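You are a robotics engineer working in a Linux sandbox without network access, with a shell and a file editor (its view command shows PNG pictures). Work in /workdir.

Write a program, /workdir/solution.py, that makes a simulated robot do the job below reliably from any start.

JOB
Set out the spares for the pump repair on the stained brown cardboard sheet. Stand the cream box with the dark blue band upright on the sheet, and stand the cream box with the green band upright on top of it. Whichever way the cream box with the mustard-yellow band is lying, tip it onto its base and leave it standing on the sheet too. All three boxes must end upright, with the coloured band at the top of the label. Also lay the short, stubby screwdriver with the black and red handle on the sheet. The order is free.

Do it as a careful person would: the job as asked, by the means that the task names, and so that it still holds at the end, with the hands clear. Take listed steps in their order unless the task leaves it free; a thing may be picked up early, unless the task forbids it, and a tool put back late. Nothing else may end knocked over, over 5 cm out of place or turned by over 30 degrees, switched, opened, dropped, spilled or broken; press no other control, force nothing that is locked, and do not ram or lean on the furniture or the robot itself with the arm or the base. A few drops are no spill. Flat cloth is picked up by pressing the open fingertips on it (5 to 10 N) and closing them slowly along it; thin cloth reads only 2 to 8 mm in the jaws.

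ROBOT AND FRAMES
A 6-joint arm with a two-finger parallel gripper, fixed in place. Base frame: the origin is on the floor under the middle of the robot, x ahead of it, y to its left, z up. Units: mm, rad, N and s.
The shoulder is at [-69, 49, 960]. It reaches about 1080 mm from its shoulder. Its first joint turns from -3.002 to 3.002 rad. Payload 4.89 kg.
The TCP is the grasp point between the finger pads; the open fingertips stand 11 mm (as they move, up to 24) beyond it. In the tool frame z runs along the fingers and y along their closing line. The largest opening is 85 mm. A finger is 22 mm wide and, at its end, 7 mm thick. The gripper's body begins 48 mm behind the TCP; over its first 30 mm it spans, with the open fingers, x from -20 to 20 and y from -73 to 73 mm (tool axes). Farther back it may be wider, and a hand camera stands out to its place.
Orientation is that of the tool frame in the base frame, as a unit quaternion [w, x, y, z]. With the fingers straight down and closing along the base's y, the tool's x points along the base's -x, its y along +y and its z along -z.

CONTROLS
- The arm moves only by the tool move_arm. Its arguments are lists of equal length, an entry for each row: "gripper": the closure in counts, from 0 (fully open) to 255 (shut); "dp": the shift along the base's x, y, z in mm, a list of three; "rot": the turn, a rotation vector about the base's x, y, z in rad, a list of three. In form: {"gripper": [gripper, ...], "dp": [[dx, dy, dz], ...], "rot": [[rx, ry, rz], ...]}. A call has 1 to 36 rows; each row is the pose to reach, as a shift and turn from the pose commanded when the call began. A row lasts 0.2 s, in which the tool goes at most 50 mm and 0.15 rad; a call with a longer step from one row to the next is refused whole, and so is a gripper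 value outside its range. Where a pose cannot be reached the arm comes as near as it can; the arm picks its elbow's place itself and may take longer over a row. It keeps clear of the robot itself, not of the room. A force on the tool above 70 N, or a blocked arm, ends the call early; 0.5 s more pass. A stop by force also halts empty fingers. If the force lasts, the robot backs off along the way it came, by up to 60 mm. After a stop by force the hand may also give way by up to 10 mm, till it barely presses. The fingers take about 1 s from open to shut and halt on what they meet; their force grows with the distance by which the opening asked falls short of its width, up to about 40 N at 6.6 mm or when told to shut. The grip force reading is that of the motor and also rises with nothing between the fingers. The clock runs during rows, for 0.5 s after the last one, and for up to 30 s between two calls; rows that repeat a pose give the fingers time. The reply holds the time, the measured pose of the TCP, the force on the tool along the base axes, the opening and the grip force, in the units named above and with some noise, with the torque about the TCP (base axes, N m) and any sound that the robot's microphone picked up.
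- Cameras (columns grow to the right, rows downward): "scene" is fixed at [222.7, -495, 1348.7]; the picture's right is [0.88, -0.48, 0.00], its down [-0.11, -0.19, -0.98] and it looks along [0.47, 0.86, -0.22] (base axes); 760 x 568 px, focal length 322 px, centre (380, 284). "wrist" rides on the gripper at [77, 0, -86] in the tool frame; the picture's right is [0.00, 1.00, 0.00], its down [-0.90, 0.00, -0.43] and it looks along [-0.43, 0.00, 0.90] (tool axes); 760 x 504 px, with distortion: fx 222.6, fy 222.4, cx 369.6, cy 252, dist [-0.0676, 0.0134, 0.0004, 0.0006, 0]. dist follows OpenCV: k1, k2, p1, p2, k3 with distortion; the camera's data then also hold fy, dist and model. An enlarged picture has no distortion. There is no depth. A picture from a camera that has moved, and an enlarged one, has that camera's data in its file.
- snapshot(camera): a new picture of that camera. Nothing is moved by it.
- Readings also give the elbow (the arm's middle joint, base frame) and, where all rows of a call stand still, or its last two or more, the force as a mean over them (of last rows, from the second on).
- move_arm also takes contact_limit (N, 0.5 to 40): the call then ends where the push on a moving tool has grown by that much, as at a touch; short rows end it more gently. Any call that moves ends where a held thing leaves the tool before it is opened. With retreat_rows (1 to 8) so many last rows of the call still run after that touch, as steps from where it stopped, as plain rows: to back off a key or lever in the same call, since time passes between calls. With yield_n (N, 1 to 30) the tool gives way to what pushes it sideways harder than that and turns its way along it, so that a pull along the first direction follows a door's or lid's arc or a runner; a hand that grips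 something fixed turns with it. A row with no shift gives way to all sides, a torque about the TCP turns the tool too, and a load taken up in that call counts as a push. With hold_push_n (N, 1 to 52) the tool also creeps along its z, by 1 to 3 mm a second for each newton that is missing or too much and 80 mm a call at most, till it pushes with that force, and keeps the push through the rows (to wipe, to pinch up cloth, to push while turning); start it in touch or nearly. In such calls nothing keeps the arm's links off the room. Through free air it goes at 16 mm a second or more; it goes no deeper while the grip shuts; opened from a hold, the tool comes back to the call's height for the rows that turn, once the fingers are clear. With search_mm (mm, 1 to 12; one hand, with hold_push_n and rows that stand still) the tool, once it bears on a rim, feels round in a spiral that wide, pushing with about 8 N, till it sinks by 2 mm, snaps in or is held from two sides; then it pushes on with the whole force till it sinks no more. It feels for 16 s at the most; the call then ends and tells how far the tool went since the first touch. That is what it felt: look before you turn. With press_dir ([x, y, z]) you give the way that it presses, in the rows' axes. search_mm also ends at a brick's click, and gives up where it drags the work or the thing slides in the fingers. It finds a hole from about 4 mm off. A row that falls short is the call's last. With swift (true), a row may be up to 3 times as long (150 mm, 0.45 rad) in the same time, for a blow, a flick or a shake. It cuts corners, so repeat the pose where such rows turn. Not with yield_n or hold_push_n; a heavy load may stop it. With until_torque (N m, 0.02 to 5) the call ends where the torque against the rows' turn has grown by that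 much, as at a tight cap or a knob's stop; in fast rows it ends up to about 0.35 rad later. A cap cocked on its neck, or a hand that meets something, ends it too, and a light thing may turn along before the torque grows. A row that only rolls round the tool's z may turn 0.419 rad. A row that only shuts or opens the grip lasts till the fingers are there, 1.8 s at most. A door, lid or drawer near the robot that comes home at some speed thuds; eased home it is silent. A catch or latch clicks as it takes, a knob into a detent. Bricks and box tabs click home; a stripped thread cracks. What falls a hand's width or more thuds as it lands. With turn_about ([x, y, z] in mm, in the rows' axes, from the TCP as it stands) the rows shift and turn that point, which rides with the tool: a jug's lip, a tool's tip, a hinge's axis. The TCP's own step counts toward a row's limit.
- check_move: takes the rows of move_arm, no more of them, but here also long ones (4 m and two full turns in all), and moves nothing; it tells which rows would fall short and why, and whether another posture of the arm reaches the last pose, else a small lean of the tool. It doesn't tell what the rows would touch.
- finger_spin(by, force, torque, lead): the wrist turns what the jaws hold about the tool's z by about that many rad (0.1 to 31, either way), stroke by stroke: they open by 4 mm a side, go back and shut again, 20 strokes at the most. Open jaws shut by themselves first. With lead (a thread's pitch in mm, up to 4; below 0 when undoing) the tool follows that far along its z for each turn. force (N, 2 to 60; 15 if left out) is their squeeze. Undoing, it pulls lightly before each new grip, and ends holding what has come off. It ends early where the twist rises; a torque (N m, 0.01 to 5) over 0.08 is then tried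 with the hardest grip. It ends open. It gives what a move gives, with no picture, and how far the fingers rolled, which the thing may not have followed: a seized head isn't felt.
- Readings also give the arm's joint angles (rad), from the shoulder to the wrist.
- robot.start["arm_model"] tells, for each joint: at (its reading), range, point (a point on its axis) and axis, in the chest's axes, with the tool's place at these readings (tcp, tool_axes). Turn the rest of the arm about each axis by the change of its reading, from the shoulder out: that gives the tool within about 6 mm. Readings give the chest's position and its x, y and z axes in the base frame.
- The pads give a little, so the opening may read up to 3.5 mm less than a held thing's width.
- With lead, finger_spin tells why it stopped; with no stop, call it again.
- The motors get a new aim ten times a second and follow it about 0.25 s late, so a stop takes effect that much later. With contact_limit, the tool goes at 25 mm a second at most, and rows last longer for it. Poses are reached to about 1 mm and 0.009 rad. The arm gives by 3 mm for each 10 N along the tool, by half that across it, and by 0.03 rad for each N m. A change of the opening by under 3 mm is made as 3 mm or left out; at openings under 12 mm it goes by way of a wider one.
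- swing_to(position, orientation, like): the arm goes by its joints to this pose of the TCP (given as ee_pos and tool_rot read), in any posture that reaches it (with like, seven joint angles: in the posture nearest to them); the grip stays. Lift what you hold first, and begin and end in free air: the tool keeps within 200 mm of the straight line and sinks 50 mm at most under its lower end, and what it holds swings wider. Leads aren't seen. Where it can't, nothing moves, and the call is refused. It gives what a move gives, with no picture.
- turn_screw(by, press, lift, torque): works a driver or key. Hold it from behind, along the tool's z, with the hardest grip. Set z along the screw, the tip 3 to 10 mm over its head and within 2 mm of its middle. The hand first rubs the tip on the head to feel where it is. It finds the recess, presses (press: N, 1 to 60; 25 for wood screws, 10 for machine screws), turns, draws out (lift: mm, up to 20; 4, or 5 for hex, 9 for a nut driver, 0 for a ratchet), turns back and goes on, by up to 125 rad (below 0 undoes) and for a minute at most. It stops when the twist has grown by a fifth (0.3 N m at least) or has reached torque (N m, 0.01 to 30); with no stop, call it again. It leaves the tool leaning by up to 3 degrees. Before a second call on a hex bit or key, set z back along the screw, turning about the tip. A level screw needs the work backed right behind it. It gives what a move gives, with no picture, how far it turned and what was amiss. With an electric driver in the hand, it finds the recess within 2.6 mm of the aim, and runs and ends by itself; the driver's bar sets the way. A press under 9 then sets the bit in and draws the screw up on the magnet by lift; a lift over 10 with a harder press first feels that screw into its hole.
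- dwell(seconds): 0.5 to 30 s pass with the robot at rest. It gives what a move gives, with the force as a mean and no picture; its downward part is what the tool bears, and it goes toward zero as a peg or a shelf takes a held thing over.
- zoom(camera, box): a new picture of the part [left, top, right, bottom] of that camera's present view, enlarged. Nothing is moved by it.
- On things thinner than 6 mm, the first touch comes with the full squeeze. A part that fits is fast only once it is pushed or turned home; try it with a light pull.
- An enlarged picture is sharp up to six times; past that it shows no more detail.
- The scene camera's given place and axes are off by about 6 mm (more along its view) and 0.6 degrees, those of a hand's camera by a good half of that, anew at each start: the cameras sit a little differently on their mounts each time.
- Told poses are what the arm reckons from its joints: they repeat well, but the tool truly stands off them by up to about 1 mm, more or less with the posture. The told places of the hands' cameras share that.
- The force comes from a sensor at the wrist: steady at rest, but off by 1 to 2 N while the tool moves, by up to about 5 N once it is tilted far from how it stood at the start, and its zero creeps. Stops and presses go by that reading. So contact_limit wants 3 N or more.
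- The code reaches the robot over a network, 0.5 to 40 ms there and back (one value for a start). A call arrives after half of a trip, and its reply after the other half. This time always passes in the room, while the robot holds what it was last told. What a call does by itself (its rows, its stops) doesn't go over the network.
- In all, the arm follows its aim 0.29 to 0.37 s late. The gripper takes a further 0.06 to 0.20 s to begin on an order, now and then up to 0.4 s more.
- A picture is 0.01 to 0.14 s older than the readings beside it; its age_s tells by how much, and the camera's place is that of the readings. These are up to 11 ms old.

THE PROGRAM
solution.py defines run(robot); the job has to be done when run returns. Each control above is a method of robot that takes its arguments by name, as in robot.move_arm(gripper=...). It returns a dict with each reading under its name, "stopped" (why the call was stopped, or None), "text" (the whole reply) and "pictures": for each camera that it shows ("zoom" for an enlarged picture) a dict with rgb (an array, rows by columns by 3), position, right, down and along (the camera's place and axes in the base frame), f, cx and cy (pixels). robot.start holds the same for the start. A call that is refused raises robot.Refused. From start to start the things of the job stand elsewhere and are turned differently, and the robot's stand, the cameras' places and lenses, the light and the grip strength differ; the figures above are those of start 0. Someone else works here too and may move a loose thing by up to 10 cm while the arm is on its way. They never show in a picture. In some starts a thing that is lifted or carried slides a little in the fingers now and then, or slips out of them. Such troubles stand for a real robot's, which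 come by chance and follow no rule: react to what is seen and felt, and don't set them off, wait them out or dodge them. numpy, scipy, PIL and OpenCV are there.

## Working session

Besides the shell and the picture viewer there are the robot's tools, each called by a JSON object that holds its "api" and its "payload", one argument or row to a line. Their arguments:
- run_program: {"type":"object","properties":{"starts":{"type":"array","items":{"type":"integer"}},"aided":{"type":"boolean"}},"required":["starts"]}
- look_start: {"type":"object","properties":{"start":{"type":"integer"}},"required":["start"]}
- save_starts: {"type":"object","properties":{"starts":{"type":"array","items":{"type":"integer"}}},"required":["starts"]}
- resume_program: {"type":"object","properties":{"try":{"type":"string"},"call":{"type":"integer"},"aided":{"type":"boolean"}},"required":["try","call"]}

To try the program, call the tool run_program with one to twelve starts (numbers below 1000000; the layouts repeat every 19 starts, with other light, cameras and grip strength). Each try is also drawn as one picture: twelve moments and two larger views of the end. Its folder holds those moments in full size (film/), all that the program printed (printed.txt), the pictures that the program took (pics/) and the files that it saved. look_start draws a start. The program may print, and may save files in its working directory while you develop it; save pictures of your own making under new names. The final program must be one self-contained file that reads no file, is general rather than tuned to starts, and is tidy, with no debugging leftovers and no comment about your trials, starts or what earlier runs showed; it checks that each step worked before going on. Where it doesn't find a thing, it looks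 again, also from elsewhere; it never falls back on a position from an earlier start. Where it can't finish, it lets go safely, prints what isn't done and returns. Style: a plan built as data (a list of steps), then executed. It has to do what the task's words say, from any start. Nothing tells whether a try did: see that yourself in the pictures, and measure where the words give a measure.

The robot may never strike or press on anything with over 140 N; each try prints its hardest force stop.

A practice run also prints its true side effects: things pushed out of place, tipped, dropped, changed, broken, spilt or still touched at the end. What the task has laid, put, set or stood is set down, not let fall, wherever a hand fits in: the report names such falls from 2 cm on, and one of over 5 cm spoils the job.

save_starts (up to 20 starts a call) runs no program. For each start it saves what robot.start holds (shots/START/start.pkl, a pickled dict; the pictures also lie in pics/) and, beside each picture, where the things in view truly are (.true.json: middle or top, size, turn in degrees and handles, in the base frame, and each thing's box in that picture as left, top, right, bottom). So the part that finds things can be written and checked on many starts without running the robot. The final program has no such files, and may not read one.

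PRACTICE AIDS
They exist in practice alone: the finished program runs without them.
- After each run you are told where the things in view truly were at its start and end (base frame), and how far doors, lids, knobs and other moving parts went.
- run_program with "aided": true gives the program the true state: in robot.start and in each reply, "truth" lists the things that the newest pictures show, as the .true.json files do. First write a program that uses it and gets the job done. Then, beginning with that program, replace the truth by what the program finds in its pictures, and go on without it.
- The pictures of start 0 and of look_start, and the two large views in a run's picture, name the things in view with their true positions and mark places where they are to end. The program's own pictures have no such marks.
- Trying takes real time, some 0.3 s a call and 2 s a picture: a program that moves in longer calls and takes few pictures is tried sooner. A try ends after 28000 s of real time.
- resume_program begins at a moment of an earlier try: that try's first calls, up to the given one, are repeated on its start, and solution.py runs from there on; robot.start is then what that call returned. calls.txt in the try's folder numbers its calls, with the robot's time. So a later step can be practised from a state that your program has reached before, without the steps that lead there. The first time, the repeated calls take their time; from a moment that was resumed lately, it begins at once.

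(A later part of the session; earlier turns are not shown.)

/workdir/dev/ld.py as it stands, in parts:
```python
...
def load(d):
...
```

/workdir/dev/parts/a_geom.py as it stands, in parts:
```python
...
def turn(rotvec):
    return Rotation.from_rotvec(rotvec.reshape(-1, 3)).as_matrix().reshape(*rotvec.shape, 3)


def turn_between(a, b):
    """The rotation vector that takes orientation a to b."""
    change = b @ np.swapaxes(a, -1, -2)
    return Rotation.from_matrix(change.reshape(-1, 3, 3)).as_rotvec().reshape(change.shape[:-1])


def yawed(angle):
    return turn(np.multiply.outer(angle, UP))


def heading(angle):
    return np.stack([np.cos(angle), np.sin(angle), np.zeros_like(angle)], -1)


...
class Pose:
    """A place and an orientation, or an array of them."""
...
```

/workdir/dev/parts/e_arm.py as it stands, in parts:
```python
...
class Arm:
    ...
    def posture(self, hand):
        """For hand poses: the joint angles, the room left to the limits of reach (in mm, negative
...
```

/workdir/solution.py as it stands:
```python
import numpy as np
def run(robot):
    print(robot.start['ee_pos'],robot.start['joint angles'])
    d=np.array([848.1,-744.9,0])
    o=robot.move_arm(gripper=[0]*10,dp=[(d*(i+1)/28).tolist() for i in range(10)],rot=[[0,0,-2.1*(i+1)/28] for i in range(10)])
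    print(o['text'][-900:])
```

View /tmp/m.png

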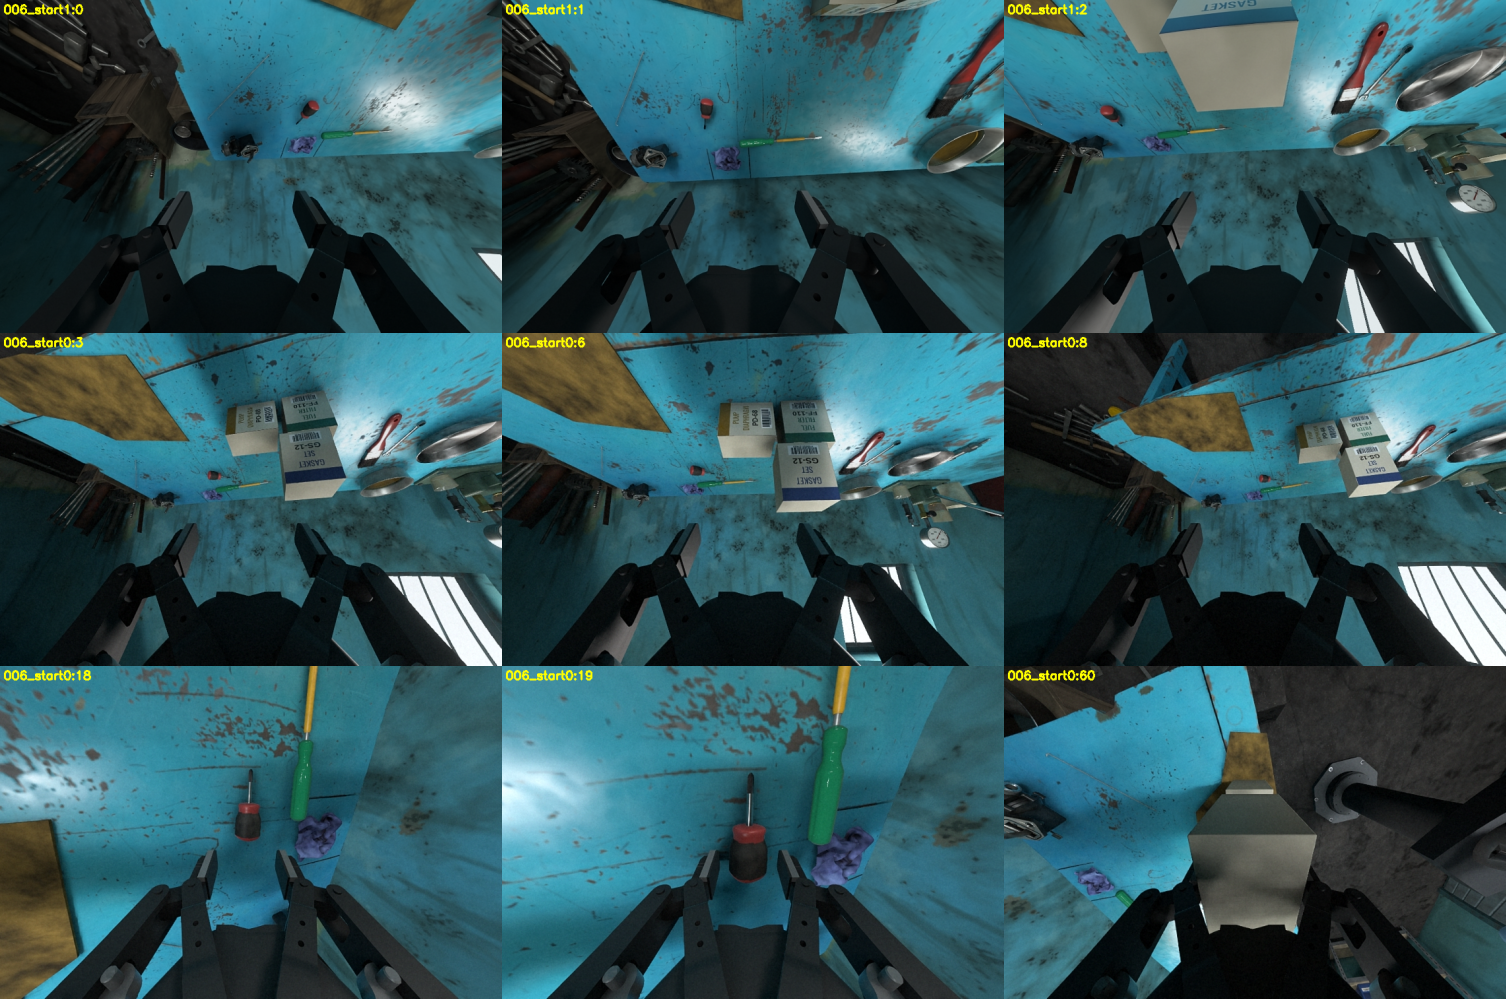

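{"api": "resume_program", "payload": {
  "try": "runs/006_start1",
  "call": 17
}}

```text
start 1: the program ran to its end; ended at 34 s after 1 calls; force stops 0; side effects: none; picture: runs/007_start1/film.png
truly, at the start (base frame, mm): gasket set box middle [273.0, 576.0, 925.0], turned -45.0 degrees; oily cardboard sheet middle [539.0, 176.0, 764.0], turned -45.0 degrees; fuel filter box middle [261.0, 587.0, 815.0], turned -45.0 degrees; pump diaphragm box middle [344.0, 505.0, 805.0], turned -47.0 degrees; stubby screwdriver middle [734.0, 442.0, 776.0], turned 26.0 degrees
truly, at the end (base frame, mm): gasket set box middle [273.0, 576.0, 925.0], turned -45.0 degrees; oily cardboard sheet middle [539.0, 176.0, 764.0], turned -45.0 degrees; fuel filter box middle [261.0, 587.0, 815.0], turned -45.0 degrees; pump diaphragm box middle [344.0, 505.0, 805.0], turned -47.0 degrees; stubby screwdriver middle [734.0, 442.0, 776.0], turned 26.0 degrees
[-150.2, 615.6, 1078.4] [1.778, 0.169, 0.0, 1.876, 2.721, 1.803, 0.279]
clock: 34.1
ee_pos: [-16.4, 498.5, 1078.0]
tool_rot: [0.297, -0.488, 0.801, 0.18]
force: [-1.2, 0.2, 1.9]
moment: [-0.25, -0.03, -0.05]
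grip_width: 85.2
grasp_force: 0.1
joint angles: [1.613, -0.152, 0.0, 2.196, 2.683, 1.901, 0.408]
elbow: [56.1, -65.0, 1380.0]
out of reach, approached as far as the arm can: row 5 (row 5: the arm would meet the robot's body; short by 24.0 mm and 0.052 rad)
joints allow a turn about the tool's z of: [2.618, -3.316]
chest position: [0.1, 0.1, 960.0]
chest axes: [[1.0, 0.0, 0.0], [0.0, 1.0, 0.0], [0.0, 0.0, 1.0]]
```

```bash
cd /workdir; cat dev/parts/[a-f]_*.py > solution.py; cat >> solution.py <<'E'
def run(robot):
    import pickle,re
    arm=Arm(robot); rng=np.random.default_rng(0); out=[]
    for k in range(160):
        az=rng.uniform(-0.2,1.7); z=rng.uniform(820,1300); la=rng.uniform(-np.pi,np.pi) if k%2 else rng.uniform(-.8,.8); le=rng.uniform(0,.9); yaw=rng.uniform(-2.2,2.2)
        R=turn(np.cross(-UP,heading(az+la))*le)@yawed(az+yaw)@HAND_DOWN
        w=np.arange(700,180,-15.); P=(arm.root*[1,1,0]+w[:,None]*heading(az)+UP*z)+242*R[:,2]*[1,1,0]
        poses=Pose(P,np.tile(R,(len(P),1,1)))
        try: o=robot.check_move(gripper=[0]*len(P),dp=(P-arm.hand.p).tolist(),rot=turn_between(arm.hand.R,poses.R).tolist()); t=o['text']
        except robot.Refused as e: t='REF '+str(e)
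        j,room,c,_=arm.posture(poses)
        out.append((P,R,j,room,c,t))
    pickle.dump(out,open('chk.pkl','wb')); print(out[0][-1][:600])
E
```

```text
(no output)
```

{"api": "run_program", "payload": {
  "starts": [1],
  "aided": true
}}

```text
start 1: the program ran to its end; ended at 6 s after 160 calls; force stops 0; side effects: none; picture: runs/008_start1/film.png
truly, at the start (base frame, mm): gasket set box middle [273.0, 576.0, 925.0], turned -45.0 degrees; oily cardboard sheet middle [539.0, 176.0, 764.0], turned -45.0 degrees; fuel filter box middle [261.0, 587.0, 815.0], turned -45.0 degrees; pump diaphragm box middle [344.0, 505.0, 805.0], turned -47.0 degrees; stubby screwdriver middle [734.0, 442.0, 776.0], turned 26.0 degrees
truly, at the end (base frame, mm): gasket set box middle [273.0, 576.0, 925.0], turned -45.0 degrees; oily cardboard sheet middle [539.0, 176.0, 764.0], turned -45.0 degrees; fuel filter box middle [261.0, 587.0, 815.0], turned -45.0 degrees; pump diaphragm box middle [344.0, 505.0, 805.0], turned -47.0 degrees; stubby screwdriver middle [734.0, 442.0, 776.0], turned 26.0 degrees
would fall short: row 27, 28, 29, 30, 31, 32, 33, 34, 35 (row 27: the arm would meet the robot's body; short by 6.0 mm and 0.0 rad; no clear posture reaches the last pose from here; it does with the tool turned by [-0.192, 0.175, 0.0] rad about the base axes)
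```

```bash
cd /workdir; python - <<'E'
import pickle,re,numpy as np,collections
O=pickle.load(open('runs/008_start1/chk.pkl','rb')); C=collections.Counter(); rows=[]
for P,R,j,room,c,t in O:
    m=re.search(r'\(row (\d+): ([^;]*);',t)
    if not m: C[t[:40]]+=1; continue
    k=int(m.group(1))-1; C[m.group(2)]+=1
    if k>0 and 'body' in m.group(2): rows.append([*j[k],room[k],np.hypot(*(c[k,0,:2]-[60,0])),np.hypot(*c[k,3,:2]),c[k,3,2],np.hypot(*P[k,:2]),P[k,2],-R[2,2]])
print(C)
rows=np.array(rows); np.set_printoptions(precision=2,suppress=True,linewidth=200)
print('q1 sh el q5 q6 q7 room rW rP zP rT zT cos'); print(rows[np.argsort(-rows[:,7])][:45]); print(rows[np.argsort(-rows[:,7])][-10:])
E
```

```text
Counter({"the arm would meet the robot's body": 76, 'every row is in reach': 75, 'joint 6 at its end (1 is at the shoulder)': 7, 'joint 3 at its end (1 is at the shoulder)': 2})
q1 sh el q5 q6 q7 room rW rP zP rT zT cos
[[   1.33   -0.25    1.68    1.04    2.24    0.86  111.63  400.09  303.21 1425.77  326.74 1212.35    0.72]
 [   1.36   -0.27    1.73    1.61    1.39    1.2   140.    400.09  295.43 1412.77  441.89 1192.5     0.97]
 [   0.84   -0.31    1.76    1.35    1.56   -1.36  125.    385.13  303.99 1412.35  387.06 1161.35    0.99]
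 [   0.91   -0.3     1.72    1.68    1.64    0.62  125.    385.13  303.66 1422.58  463.63 1214.19    0.97]
 [   0.96   -0.31    1.93    1.59    1.64    0.42  125.    385.12  298.69 1346.71  394.59 1102.5     1.  ]
 [   1.01   -0.3     2.      1.92    1.5     1.53  119.65  385.12  298.8  1314.63  456.92 1100.79    0.97]
 [   1.12   -0.3     1.73    1.58    1.44   -0.6   125.    385.11  292.03 1420.83  437.85 1198.84    0.98]
 [   1.27   -0.29    2.08    1.81    1.55    1.55  103.43  385.09  283.2  1280.86  390.62 1040.25    1.  ]
 [   0.78   -0.33    1.73    1.67    1.37   -0.68  110.    370.13  293.28 1427.6   471.36 1225.17    0.95]
 [   0.82   -0.33    2.09    1.95    1.54   -1.5   102.62  370.13  290.25 1290.03  444.32 1072.56    0.98]
 [   0.84   -0.31    1.88    2.19    1.69   -1.82  110.    370.13  306.05 1365.6   528.47 1228.9     0.81]
 [   0.88   -0.32    1.63    1.13    2.      0.13  110.    370.13  287.62 1464.12  344.81 1230.16    0.89]
 [   1.02   -0.3     1.65    0.81    1.4     0.21  110.    370.12  294.17 1449.23  282.41 1193.56    0.84]
 [   1.03   -0.32    2.14    2.05    1.52    1.15   92.34  370.12  282.11 1266.51  440.74 1053.53    0.97]
 [   1.19   -0.3     2.18    2.12    1.22   -1.45   83.38  370.1   274.26 1245.47  449.07 1046.86    0.92]
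 [   1.2    -0.32    2.13    1.57    1.18    0.98   94.9   370.1   273.69 1272.21  357.03 1031.06    0.9 ]
 [   1.31   -0.25    2.28    1.91    1.47   -0.76   63.78  370.09  266.04 1198.12  346.22  947.05    0.99]
 [   0.67   -0.35    2.08    2.23    1.71   -1.46   95.    355.14  289.91 1297.94  496.19 1136.93    0.87]
 [   0.75   -0.33    1.6     0.91    2.28    1.68   95.    355.13  281.18 1480.22  315.35 1273.02    0.71]
 [   0.86   -0.33    2.17    2.35    1.98   -0.43   86.97  355.13  283.62 1258.76  477.69 1114.8     0.8 ]
 [   0.93   -0.3     2.31    2.15    1.42    0.23   57.82  355.12  268.74 1198.47  415.01  974.7     0.98]
 [   0.96   -0.31    1.85    0.71    1.66   -1.44   95.    355.12  298.89 1377.08  196.02 1140.59    0.67]
 [   0.98   -0.31    2.07    1.03    0.98    0.04   95.    355.12  290.5  1292.66  315.82 1075.44    0.62]
 [   1.     -0.32    2.09    2.47    1.08   -1.63   95.    355.12  287.41 1284.71  534.9  1183.65    0.68]
 [   1.12   -0.29    2.2     2.52    1.78   -0.76   79.47  355.11  277.28 1236.69  492.03 1099.99    0.8 ]
 [   0.6    -0.41    2.2     1.69    2.17    0.43   80.    340.14  263.97 1266.72  345.09 1058.35    0.82]
 [   0.68   -0.35    2.23    2.42    1.73   -0.85   74.27  340.14  275.3  1241.34  485.77 1087.97    0.85]
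 [   0.73   -0.34    2.34    1.73    1.13    1.32   52.96  340.13  263.15 1198.67  358.14  961.08    0.87]
 [   0.89   -0.31    2.39    2.11    1.53    0.32   42.    340.12  253.53 1173.74  370.41  934.9     1.  ]
 [   1.09   -0.3     2.4     2.13    1.5    -1.87   39.66  340.11  244.98 1167.45  361.02  929.04    1.  ]
 [   0.74   -0.34    1.53    0.47    1.61    1.25   65.    325.13  267.65 1505.44  199.45 1257.81    0.75]
 [   0.8    -0.33    2.37    2.59    1.96   -2.05   45.44  325.13  255.38 1184.49  454.75 1045.52    0.79]
 [   0.81   -0.31    2.37    2.71    1.27    0.05   46.67  325.13  260.42 1182.15  504.12 1058.76    0.76]
 [   1.17   -0.33    2.45    2.15    1.56    1.06   29.14  325.1   224.99 1155.66  334.42  915.66    1.  ]
 [   0.56   -0.44    2.42    1.99    1.58   -1.83   36.93  310.14  231.78 1190.04  348.8   949.5     1.  ]
 [   0.63   -0.4     2.43    1.7     1.6     1.29   33.36  310.14  235.2  1176.99  266.78  915.77    0.95]
 [   1.     -0.29    2.5     2.7     1.34   -1.37   19.13  310.11  227.84 1132.98  444.51  971.68    0.86]
 [   1.21   -0.3     2.48    2.76    1.69   -1.44   23.79  310.09  222.87 1141.04  435.52  995.13    0.83]
 [   0.25   -0.32    2.48    1.37    1.78   -2.41   24.01  295.14  250.58 1145.68  168.39  907.7     0.69]
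 [   0.6    -0.41    2.46    2.64    1.63   -1.59   28.98  295.14  231.22 1170.18  455.84 1026.1     0.83]
 [   0.68   -0.38    2.46    2.73    1.26    1.43   27.6   295.13  232.14 1163.77  480.39 1040.97    0.76]
 [   1.02   -0.33    2.59    2.03    1.7    -0.02    2.15  295.11  201.94 1112.56  245.47  856.25    0.97]
 [   0.41   -0.39    2.55    1.55    1.62   -1.91    9.49  280.14  219.83 1134.08  189.16  878.89    0.82]
 [   0.61   -0.39    2.54    2.79    1.62   -0.63   12.09  280.13  217.17 1139.1   449.57 1006.68    0.8 ]
 [   0.85   -0.31    2.58    1.57    1.54    0.82    3.63  280.12  212.39 1112.74  162.48  863.05    0.77]]
[[  -0.52   -0.19    2.81    3.3     1.21   -1.14  -41.19  235.11  172.3  1038.75  462.62  928.32    0.72]
 [   0.95   -0.26    2.82    3.05    1.16    1.1   -44.87  235.1   145.9  1042.21  378.57  892.96    0.81]
 [  -0.09   -0.52    2.79    2.8     1.57    0.23  -40.    220.14  148.19 1075.13  381.42  915.29    0.87]
 [  -0.44   -0.62    2.8     2.31    1.46    1.26  -40.    220.12  133.67 1081.66  320.33  856.06    0.99]
 [  -0.57   -0.82    2.53    1.44    1.14   -2.48  -40.    220.11  134.71 1193.31  315.13  954.82    0.87]
 [   0.24   -0.87    2.7     1.77    2.02   -2.09  -55.    205.14  113.94 1135.12  201.38  911.96    0.9 ]
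 [  -0.29   -0.87    2.68    1.73    1.25    0.02  -55.    205.13  115.61 1141.43  298.51  904.2     0.95]
 [   0.13   -0.96    2.75    1.79    1.57    0.61  -70.    190.14   94.3  1117.49  232.14  875.33    1.  ]
 [  -0.28   -0.89    2.77    2.27    1.49   -2.95  -70.    190.14  102.62 1107.06  330.68  921.46    0.92]
 [  -0.91   -0.99    2.67    1.69    1.42   -2.33  -70.    190.09   89.99 1151.43  278.02  913.13    0.99]]
```

```bash
cd /workdir && ls dev dev/parts runs && wc -l dev/parts/*.py && cat dev/build.sh && cat dev/parts/a_geom.py dev/parts/b_view.py
```

```text
dev:
an1.py
base.py
build.sh
crop_drv.py
crop_drv2.py
ikchk.py
ld.py
lg.py
mont.py
parts
show.py
stats.py
sv.py
t_box.py
t_cal.py
t_drv.py
t_drv3.py
t_plan.py
t_v.py

dev/parts:
a_geom.py
b_view.py
c_boxes.py
d_flat.py
e_arm.py
f_plan.py
g_job.py
z_dev.py

runs:
002_start0
003_start0
004_start0
005_start1
005_start10
005_start11
005_start12
005_start2
005_start3
005_start4
005_start5
005_start6
005_start7
005_start8
005_start9
006_start0
006_start1
007_start1
008_start1
  160 dev/parts/a_geom.py
  138 dev/parts/b_view.py
  263 dev/parts/c_boxes.py
  157 dev/parts/d_flat.py
   88 dev/parts/e_arm.py
  294 dev/parts/f_plan.py
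  291 dev/parts/g_job.py
   70 dev/parts/z_dev.py
 1461 total
#!/bin/bash
cd /workdir
if [ "$1" = final ]; then cat dev/parts/[a-y]_*.py > solution.py; else cat dev/parts/[a-z]_*.py > solution.py; fi
python -m pyflakes solution.py 2>/dev/null || python -m py_compile solution.py
"""Set out the pump spares on the cardboard sheet.

The wrist camera is calibrated on the bench's paint marks, and models of the boxes, the
screwdriver and the sheet are fitted to its pictures. Each step of PLAN moves one thing along a
path that is checked for reach and clearance, and is repeated until a fresh look shows it done.
Lengths are in mm and angles in rad, in the base frame unless said otherwise.
"""
import itertools
from dataclasses import dataclass

import cv2
import numpy as np
from scipy import ndimage
from scipy.optimize import least_squares, minimize
from scipy.spatial.transform import Rotation

BLUE, GREEN, YELLOW = "blue-band box", "green-band box", "yellow-band box"
DRIVER, SHEET = "stubby screwdriver", "cardboard sheet"
BOXES = (BLUE, GREEN, YELLOW)

# Each step: the thing, and what it is to end on. The stack is finished last, so that the arm
# never has to reach over it.
PLAN = [
    (DRIVER, SHEET),
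    (BLUE, SHEET),
    (YELLOW, SHEET),
    (GREEN, BLUE),
]

# A box's axes: x along the label, y from the label to the back, z from the base to the band.
BOX_HALF = np.array([45.0, 35.0, 55.0])
# The screwdriver's x runs from the middle of its handle towards its tip.
DRIVER_RADIUS = 16.5
DRIVER_HALF = np.array([48.0, 18.0, DRIVER_RADIUS])
DRIVER_MIDDLE = np.array([26.0, 0.0, 0.0])
SHEET_THICKNESS = 5.0

X, Y, UP = np.eye(3)


class Trouble(Exception):
    """A step did not go as expected; the scene has to be looked at again."""


# ---------------------------------------------------------------------------------- geometry

def unit(v):
    return v / np.linalg.norm(v, axis=-1, keepdims=True)


def turn(rotvec):
    return Rotation.from_rotvec(rotvec.reshape(-1, 3)).as_matrix().reshape(*rotvec.shape, 3)


def turn_between(a, b):
    """The rotation vector that takes orientation a to b."""
    change = b @ np.swapaxes(a, -1, -2)
    return Rotation.from_matrix(change.reshape(-1, 3, 3)).as_rotvec().reshape(change.shape[:-1])


def yawed(angle):
    return turn(np.multiply.outer(angle, UP))


def heading(angle):
    return np.stack([np.cos(angle), np.sin(angle), np.zeros_like(angle)], -1)


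def bearing(v):
    return np.arctan2(v[..., 1], v[..., 0])


def shortfall(value, wanted):
    return np.maximum(wanted - value, 0)


def wrap(angle):
    return (angle + np.pi) % (2 * np.pi) - np.pi


def grid(*axes):
    """All combinations of the given coordinates, one point to a row."""
    return np.stack(np.meshgrid(*axes, indexing="ij"), -1).reshape(-1, len(axes)).astype(float)


@dataclass
class Pose:
    """A place and an orientation, or an array of them."""
    p: np.ndarray
    R: np.ndarray

    def __matmul__(self, other):
        return Pose(self.p + (self.R @ other.p[..., None])[..., 0], self.R @ other.R)

    def __getitem__(self, index):
        return Pose(self.p[index], self.R[index])

    def inverse(self):
        return Pose(-(self.p[..., None, :] @ self.R)[..., 0, :], np.swapaxes(self.R, -1, -2))

    def out(self, points):
        return points @ np.swapaxes(self.R, -1, -2) + (self.p if self.p.ndim == 1 else self.p[..., None, :])

    def into(self, points):
        return (points - self.p) @ self.R

    def shifted(self, shift):
        return Pose(self.p + shift, self.R)

    def backed(self, distance):
        """Drawn back along its own z."""
        return self.shifted(-distance * self.R[..., 2])

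    def near(self, other, distance, angle):
        return np.linalg.norm(self.p - other.p) < distance and np.linalg.norm(turn_between(self.R, other.R)) < angle


def block_distance(local, half):
    """Signed distance of points, given in a block's own axes, from that block."""
    d = np.abs(local) - half
    return np.linalg.norm(np.maximum(d, 0), axis=-1) + np.minimum(d.max(-1), 0)


def block_points(half, n):
    """Points spread over the faces of a block."""
    points = grid(*[np.linspace(-1, 1, n)] * 3)
    return points[np.abs(points).max(1) == 1] * half


def outside_of(name):
    """Points over the block that encloses a thing, in the thing's own axes."""
    return block_points(DRIVER_HALF, 3) + DRIVER_MIDDLE if name == DRIVER else block_points(BOX_HALF, 4)


def distance_from(name, pose, points):
    local = pose.into(points)
    return block_distance(local - DRIVER_MIDDLE, DRIVER_HALF) if name == DRIVER else block_distance(local, BOX_HALF)


def half_height(box):
    return np.abs(box.R[..., 2, :]) @ BOX_HALF


def hidden_by(boxes, eye, points):
    """Which points lie behind one of the boxes, as seen from the eye."""
    hidden = np.zeros(len(points), bool)
    for box in boxes:
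        start = box.into(eye)
        ray = box.into(points) - start + 1e-9
        near, far = (-BOX_HALF - start) / ray, (BOX_HALF - start) / ray
        enter, leave = np.minimum(near, far).max(1), np.maximum(near, far).min(1)
        hidden |= (enter < leave) & (enter < 0.995) & (leave > 0)
    return hidden


def finger_reach(opening):
    """How far the fingertips stand beyond the TCP."""
    return 24.0 - 13.0 * (opening / 85.0) ** 2.3


# ---------------------------------------------------------------------------------- pictures

def ramp(value, zero, one):
    return np.clip((value - zero) / (one - zero), 0, 1)


def sample(image, uv):
    """The image's values at the given pixel positions."""
    flat = np.nan_to_num(uv).reshape(-1, 2).astype(np.float32)
    rows = np.resize(flat, (len(flat) // 1024 + 1, 1024, 2))
    values = cv2.remap(image, rows, None, cv2.INTER_LINEAR, borderMode=cv2.BORDER_REPLICATE)
    return values.reshape(-1, *image.shape[2:])[:len(flat)].reshape(uv.shape[:-1] + image.shape[2:])


class View:
    """A wrist picture with its camera, and maps of the colours that matter."""

    def __init__(self, picture, hand, opening, mount=np.zeros(6), cast=np.zeros(3)):
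        self.rgb = np.asarray(picture["rgb"])
        axes = np.column_stack([picture[k] for k in ("right", "down", "along")])
        self.told = Pose(np.array(picture["position"], float), Rotation.from_matrix(axes).as_matrix())
        self.hand = hand
        self.focal = np.array([picture["f"], picture.get("fy", picture["f"])], float)
        self.centre = np.array([picture["cx"], picture["cy"]], float) - 0.5
        self.dist = np.array(picture.get("dist", np.zeros(5)), float)
        self.opening = opening
        self.correct(mount, cast)

    def mounted(self, mount):
        return self.told @ Pose(mount[:3], turn(mount[3:]))

    def correct(self, mount, cast):
        """Apply the camera's mounting error and take out its colour cast."""
        self.camera = self.mounted(mount)
        self.free = self._free_of_hand()
        smooth = cv2.GaussianBlur(self.rgb.astype(np.float32), (0, 0), 0.7)
        self.tone = (np.log(smooth + 6) - cast).astype(np.float32)
        rg, gb = self.tone[..., 0] - self.tone[..., 1], self.tone[..., 1] - self.tone[..., 2]
        white = np.percentile(self.tone[..., 1][self.free > 0], 90)
        light = self.tone.max(2) - white
        self.chroma = np.dstack([rg, gb])
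        self.teal = ramp(rg, -0.25, -0.45) * ramp(gb, 0.2, 0.1) * ramp(gb, -0.55, -0.45)
        self.paint = (self.teal > 0.9) & (rg < -0.6) & (light > -0.6) & (self.free > 0)
        self.cream = (ramp(rg, -0.45, -0.25) * ramp(rg, 0.24, 0.14) * ramp(gb, -0.03, 0.03)
                      * ramp(gb, 0.42, 0.3) * ramp(light, -1.5, -1.1))
        self.brown = ramp(rg, -0.15, -0.05) * ramp(rg, 0.5, 0.4) * ramp(gb, 0.25, 0.35)
        self.red = ramp(rg, 0.15, 0.5) * ramp(gb, 0.4, 0.25) * self.free
        self.black = (ramp(light, -0.25, -0.55) * ramp(rg, -0.7, -0.35) * ramp(rg, 0.5, 0.15)
                      * ramp(gb, 0.35, 0.2) * self.free)

    def pixels(self, points):
        local = self.camera.into(points)
        x, y = np.moveaxis(local[..., :2] / np.maximum(local[..., 2:], 1e-3), -1, 0)
        k1, k2, p1, p2, k3 = self.dist
        r = np.minimum(x * x + y * y, 25)
        radial = 1 + r * (k1 + r * (k2 + r * k3))
        bent = np.stack([x * radial + 2 * p1 * x * y + p2 * (r + 2 * x * x),
                         y * radial + 2 * p2 * x * y + p1 * (r + 2 * y * y)], -1)
        return np.clip(bent * self.focal + self.centre, -5000, 5000)

    def local_rays(self, uv):
        ideal = cv2.undistortPointsIter(((uv - self.centre) / self.focal).reshape(-1, 1, 2), np.eye(3),
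                                        self.dist, None, None, (cv2.TERM_CRITERIA_COUNT, 30, 0))
        return unit(np.c_[ideal.reshape(-1, 2), np.ones(len(uv))])

    def shows(self, points, boxes=()):
        """Which points are in the picture, and neither behind the hand nor behind a box."""
        flat = points.reshape(-1, 3)
        seen = sample(self.free, self.pixels(flat)) > 0.99
        return (seen & ~hidden_by(boxes, self.camera.p, flat)).reshape(points.shape[:-1])

    def _free_of_hand(self):
        free = np.zeros(self.rgb.shape[:2], np.float32)
        free[3:-3, 3:-3] = 1
        w, tip = self.opening / 2, finger_reach(self.opening)
        parts = [grid([-24, 24], [-34, 34], [-47, -80])]
        for side in (-1, 1):
            pad = grid([-12, 12], [w - 1.5, w + 10], [tip, tip - 40])
            link = np.vstack([grid([-20, 20], [w - 2, w + 22], [tip - 39]), grid([-20, 20], [4, 68], [-76])])
            parts += [pad * [1, side, 1], link * [1, side, 1]]
        for part in parts:
            outline = cv2.convexHull(self.pixels(self.hand.out(part)).round().astype(np.int32))
            cv2.fillConvexPoly(free, outline, 0)
        return cv2.erode(free, np.ones((5, 5), np.uint8))


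def onto_plane(camera, local_rays, z):
    rays = local_rays @ camera.R.T
    return camera.p + rays * ((z - camera.p[2]) / rays[:, 2:])


def shared_marks(views):
    """Marks on the bench's paint that two views share: (view, rays, view, rays) for each pair."""
    sift, found = cv2.SIFT_create(contrastThreshold=0.015), []
    for view in views:
        on_paint = (cv2.blur(view.paint.astype(np.float32), (21, 21)) > 0.4) & (view.free > 0)
        marks, codes = sift.detectAndCompute(view.rgb[..., 1:].mean(2).astype(np.uint8), on_paint.astype(np.uint8))
        if len(marks) > 10:
            found.append((view, view.local_rays(np.array([m.pt for m in marks]) - 0.25), codes))
    pairs = []
    for (a, rays_a, codes_a), (b, rays_b, codes_b) in itertools.combinations(found, 2):
        good = [m for m, n in cv2.BFMatcher().knnMatch(codes_a, codes_b, k=2) if m.distance < 0.8 * n.distance]
        if good and np.linalg.norm(a.told.p - b.told.p) > 60:
            pairs.append((a, rays_a[[m.queryIdx for m in good]], b, rays_b[[m.trainIdx for m in good]]))
    return pairs


def calibrate(views):
    """The bench's height and the camera's mounting error, or None if too few marks are seen."""
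    pairs = shared_marks(views)
    if not pairs:
        return None

    def misses(z, mount):
        return np.vstack([onto_plane(a.mounted(mount), ra, z) - onto_plane(b.mounted(mount), rb, z)
                          for a, ra, b, rb in pairs])[:, :2]

    def agreeing(z, mount, within):
        return np.linalg.norm(misses(z, mount), axis=1) < within

    heights = np.arange(300.0, min(v.told.p[2] for v in views) - 100, 4)
    fit = np.r_[max(heights, key=lambda z: agreeing(z, np.zeros(6), 12).sum()), np.zeros(6)]
    spread = np.array([4, 4, 4, 0.007, 0.007, 0.007])
    for within in (20, 6, 3):
        keep = agreeing(fit[0], fit[1:], within)
        if keep.sum() < 30:
            return None
        fit = least_squares(lambda f: np.r_[misses(f[0], f[1:])[keep].ravel(), 2 * f[1:] / spread], fit,
                            loss="soft_l1", x_scale=np.r_[4, spread]).x
    return fit[0], fit[1:]


def colour_cast(views):
    """The camera's tint in log RGB, judged by the bench's blue paint."""
    rg, gb = np.median(np.vstack([v.chroma[v.paint] for v in views]), axis=0) - (-0.86, -0.115)
    return np.array([rg, 0.0, -gb])
```

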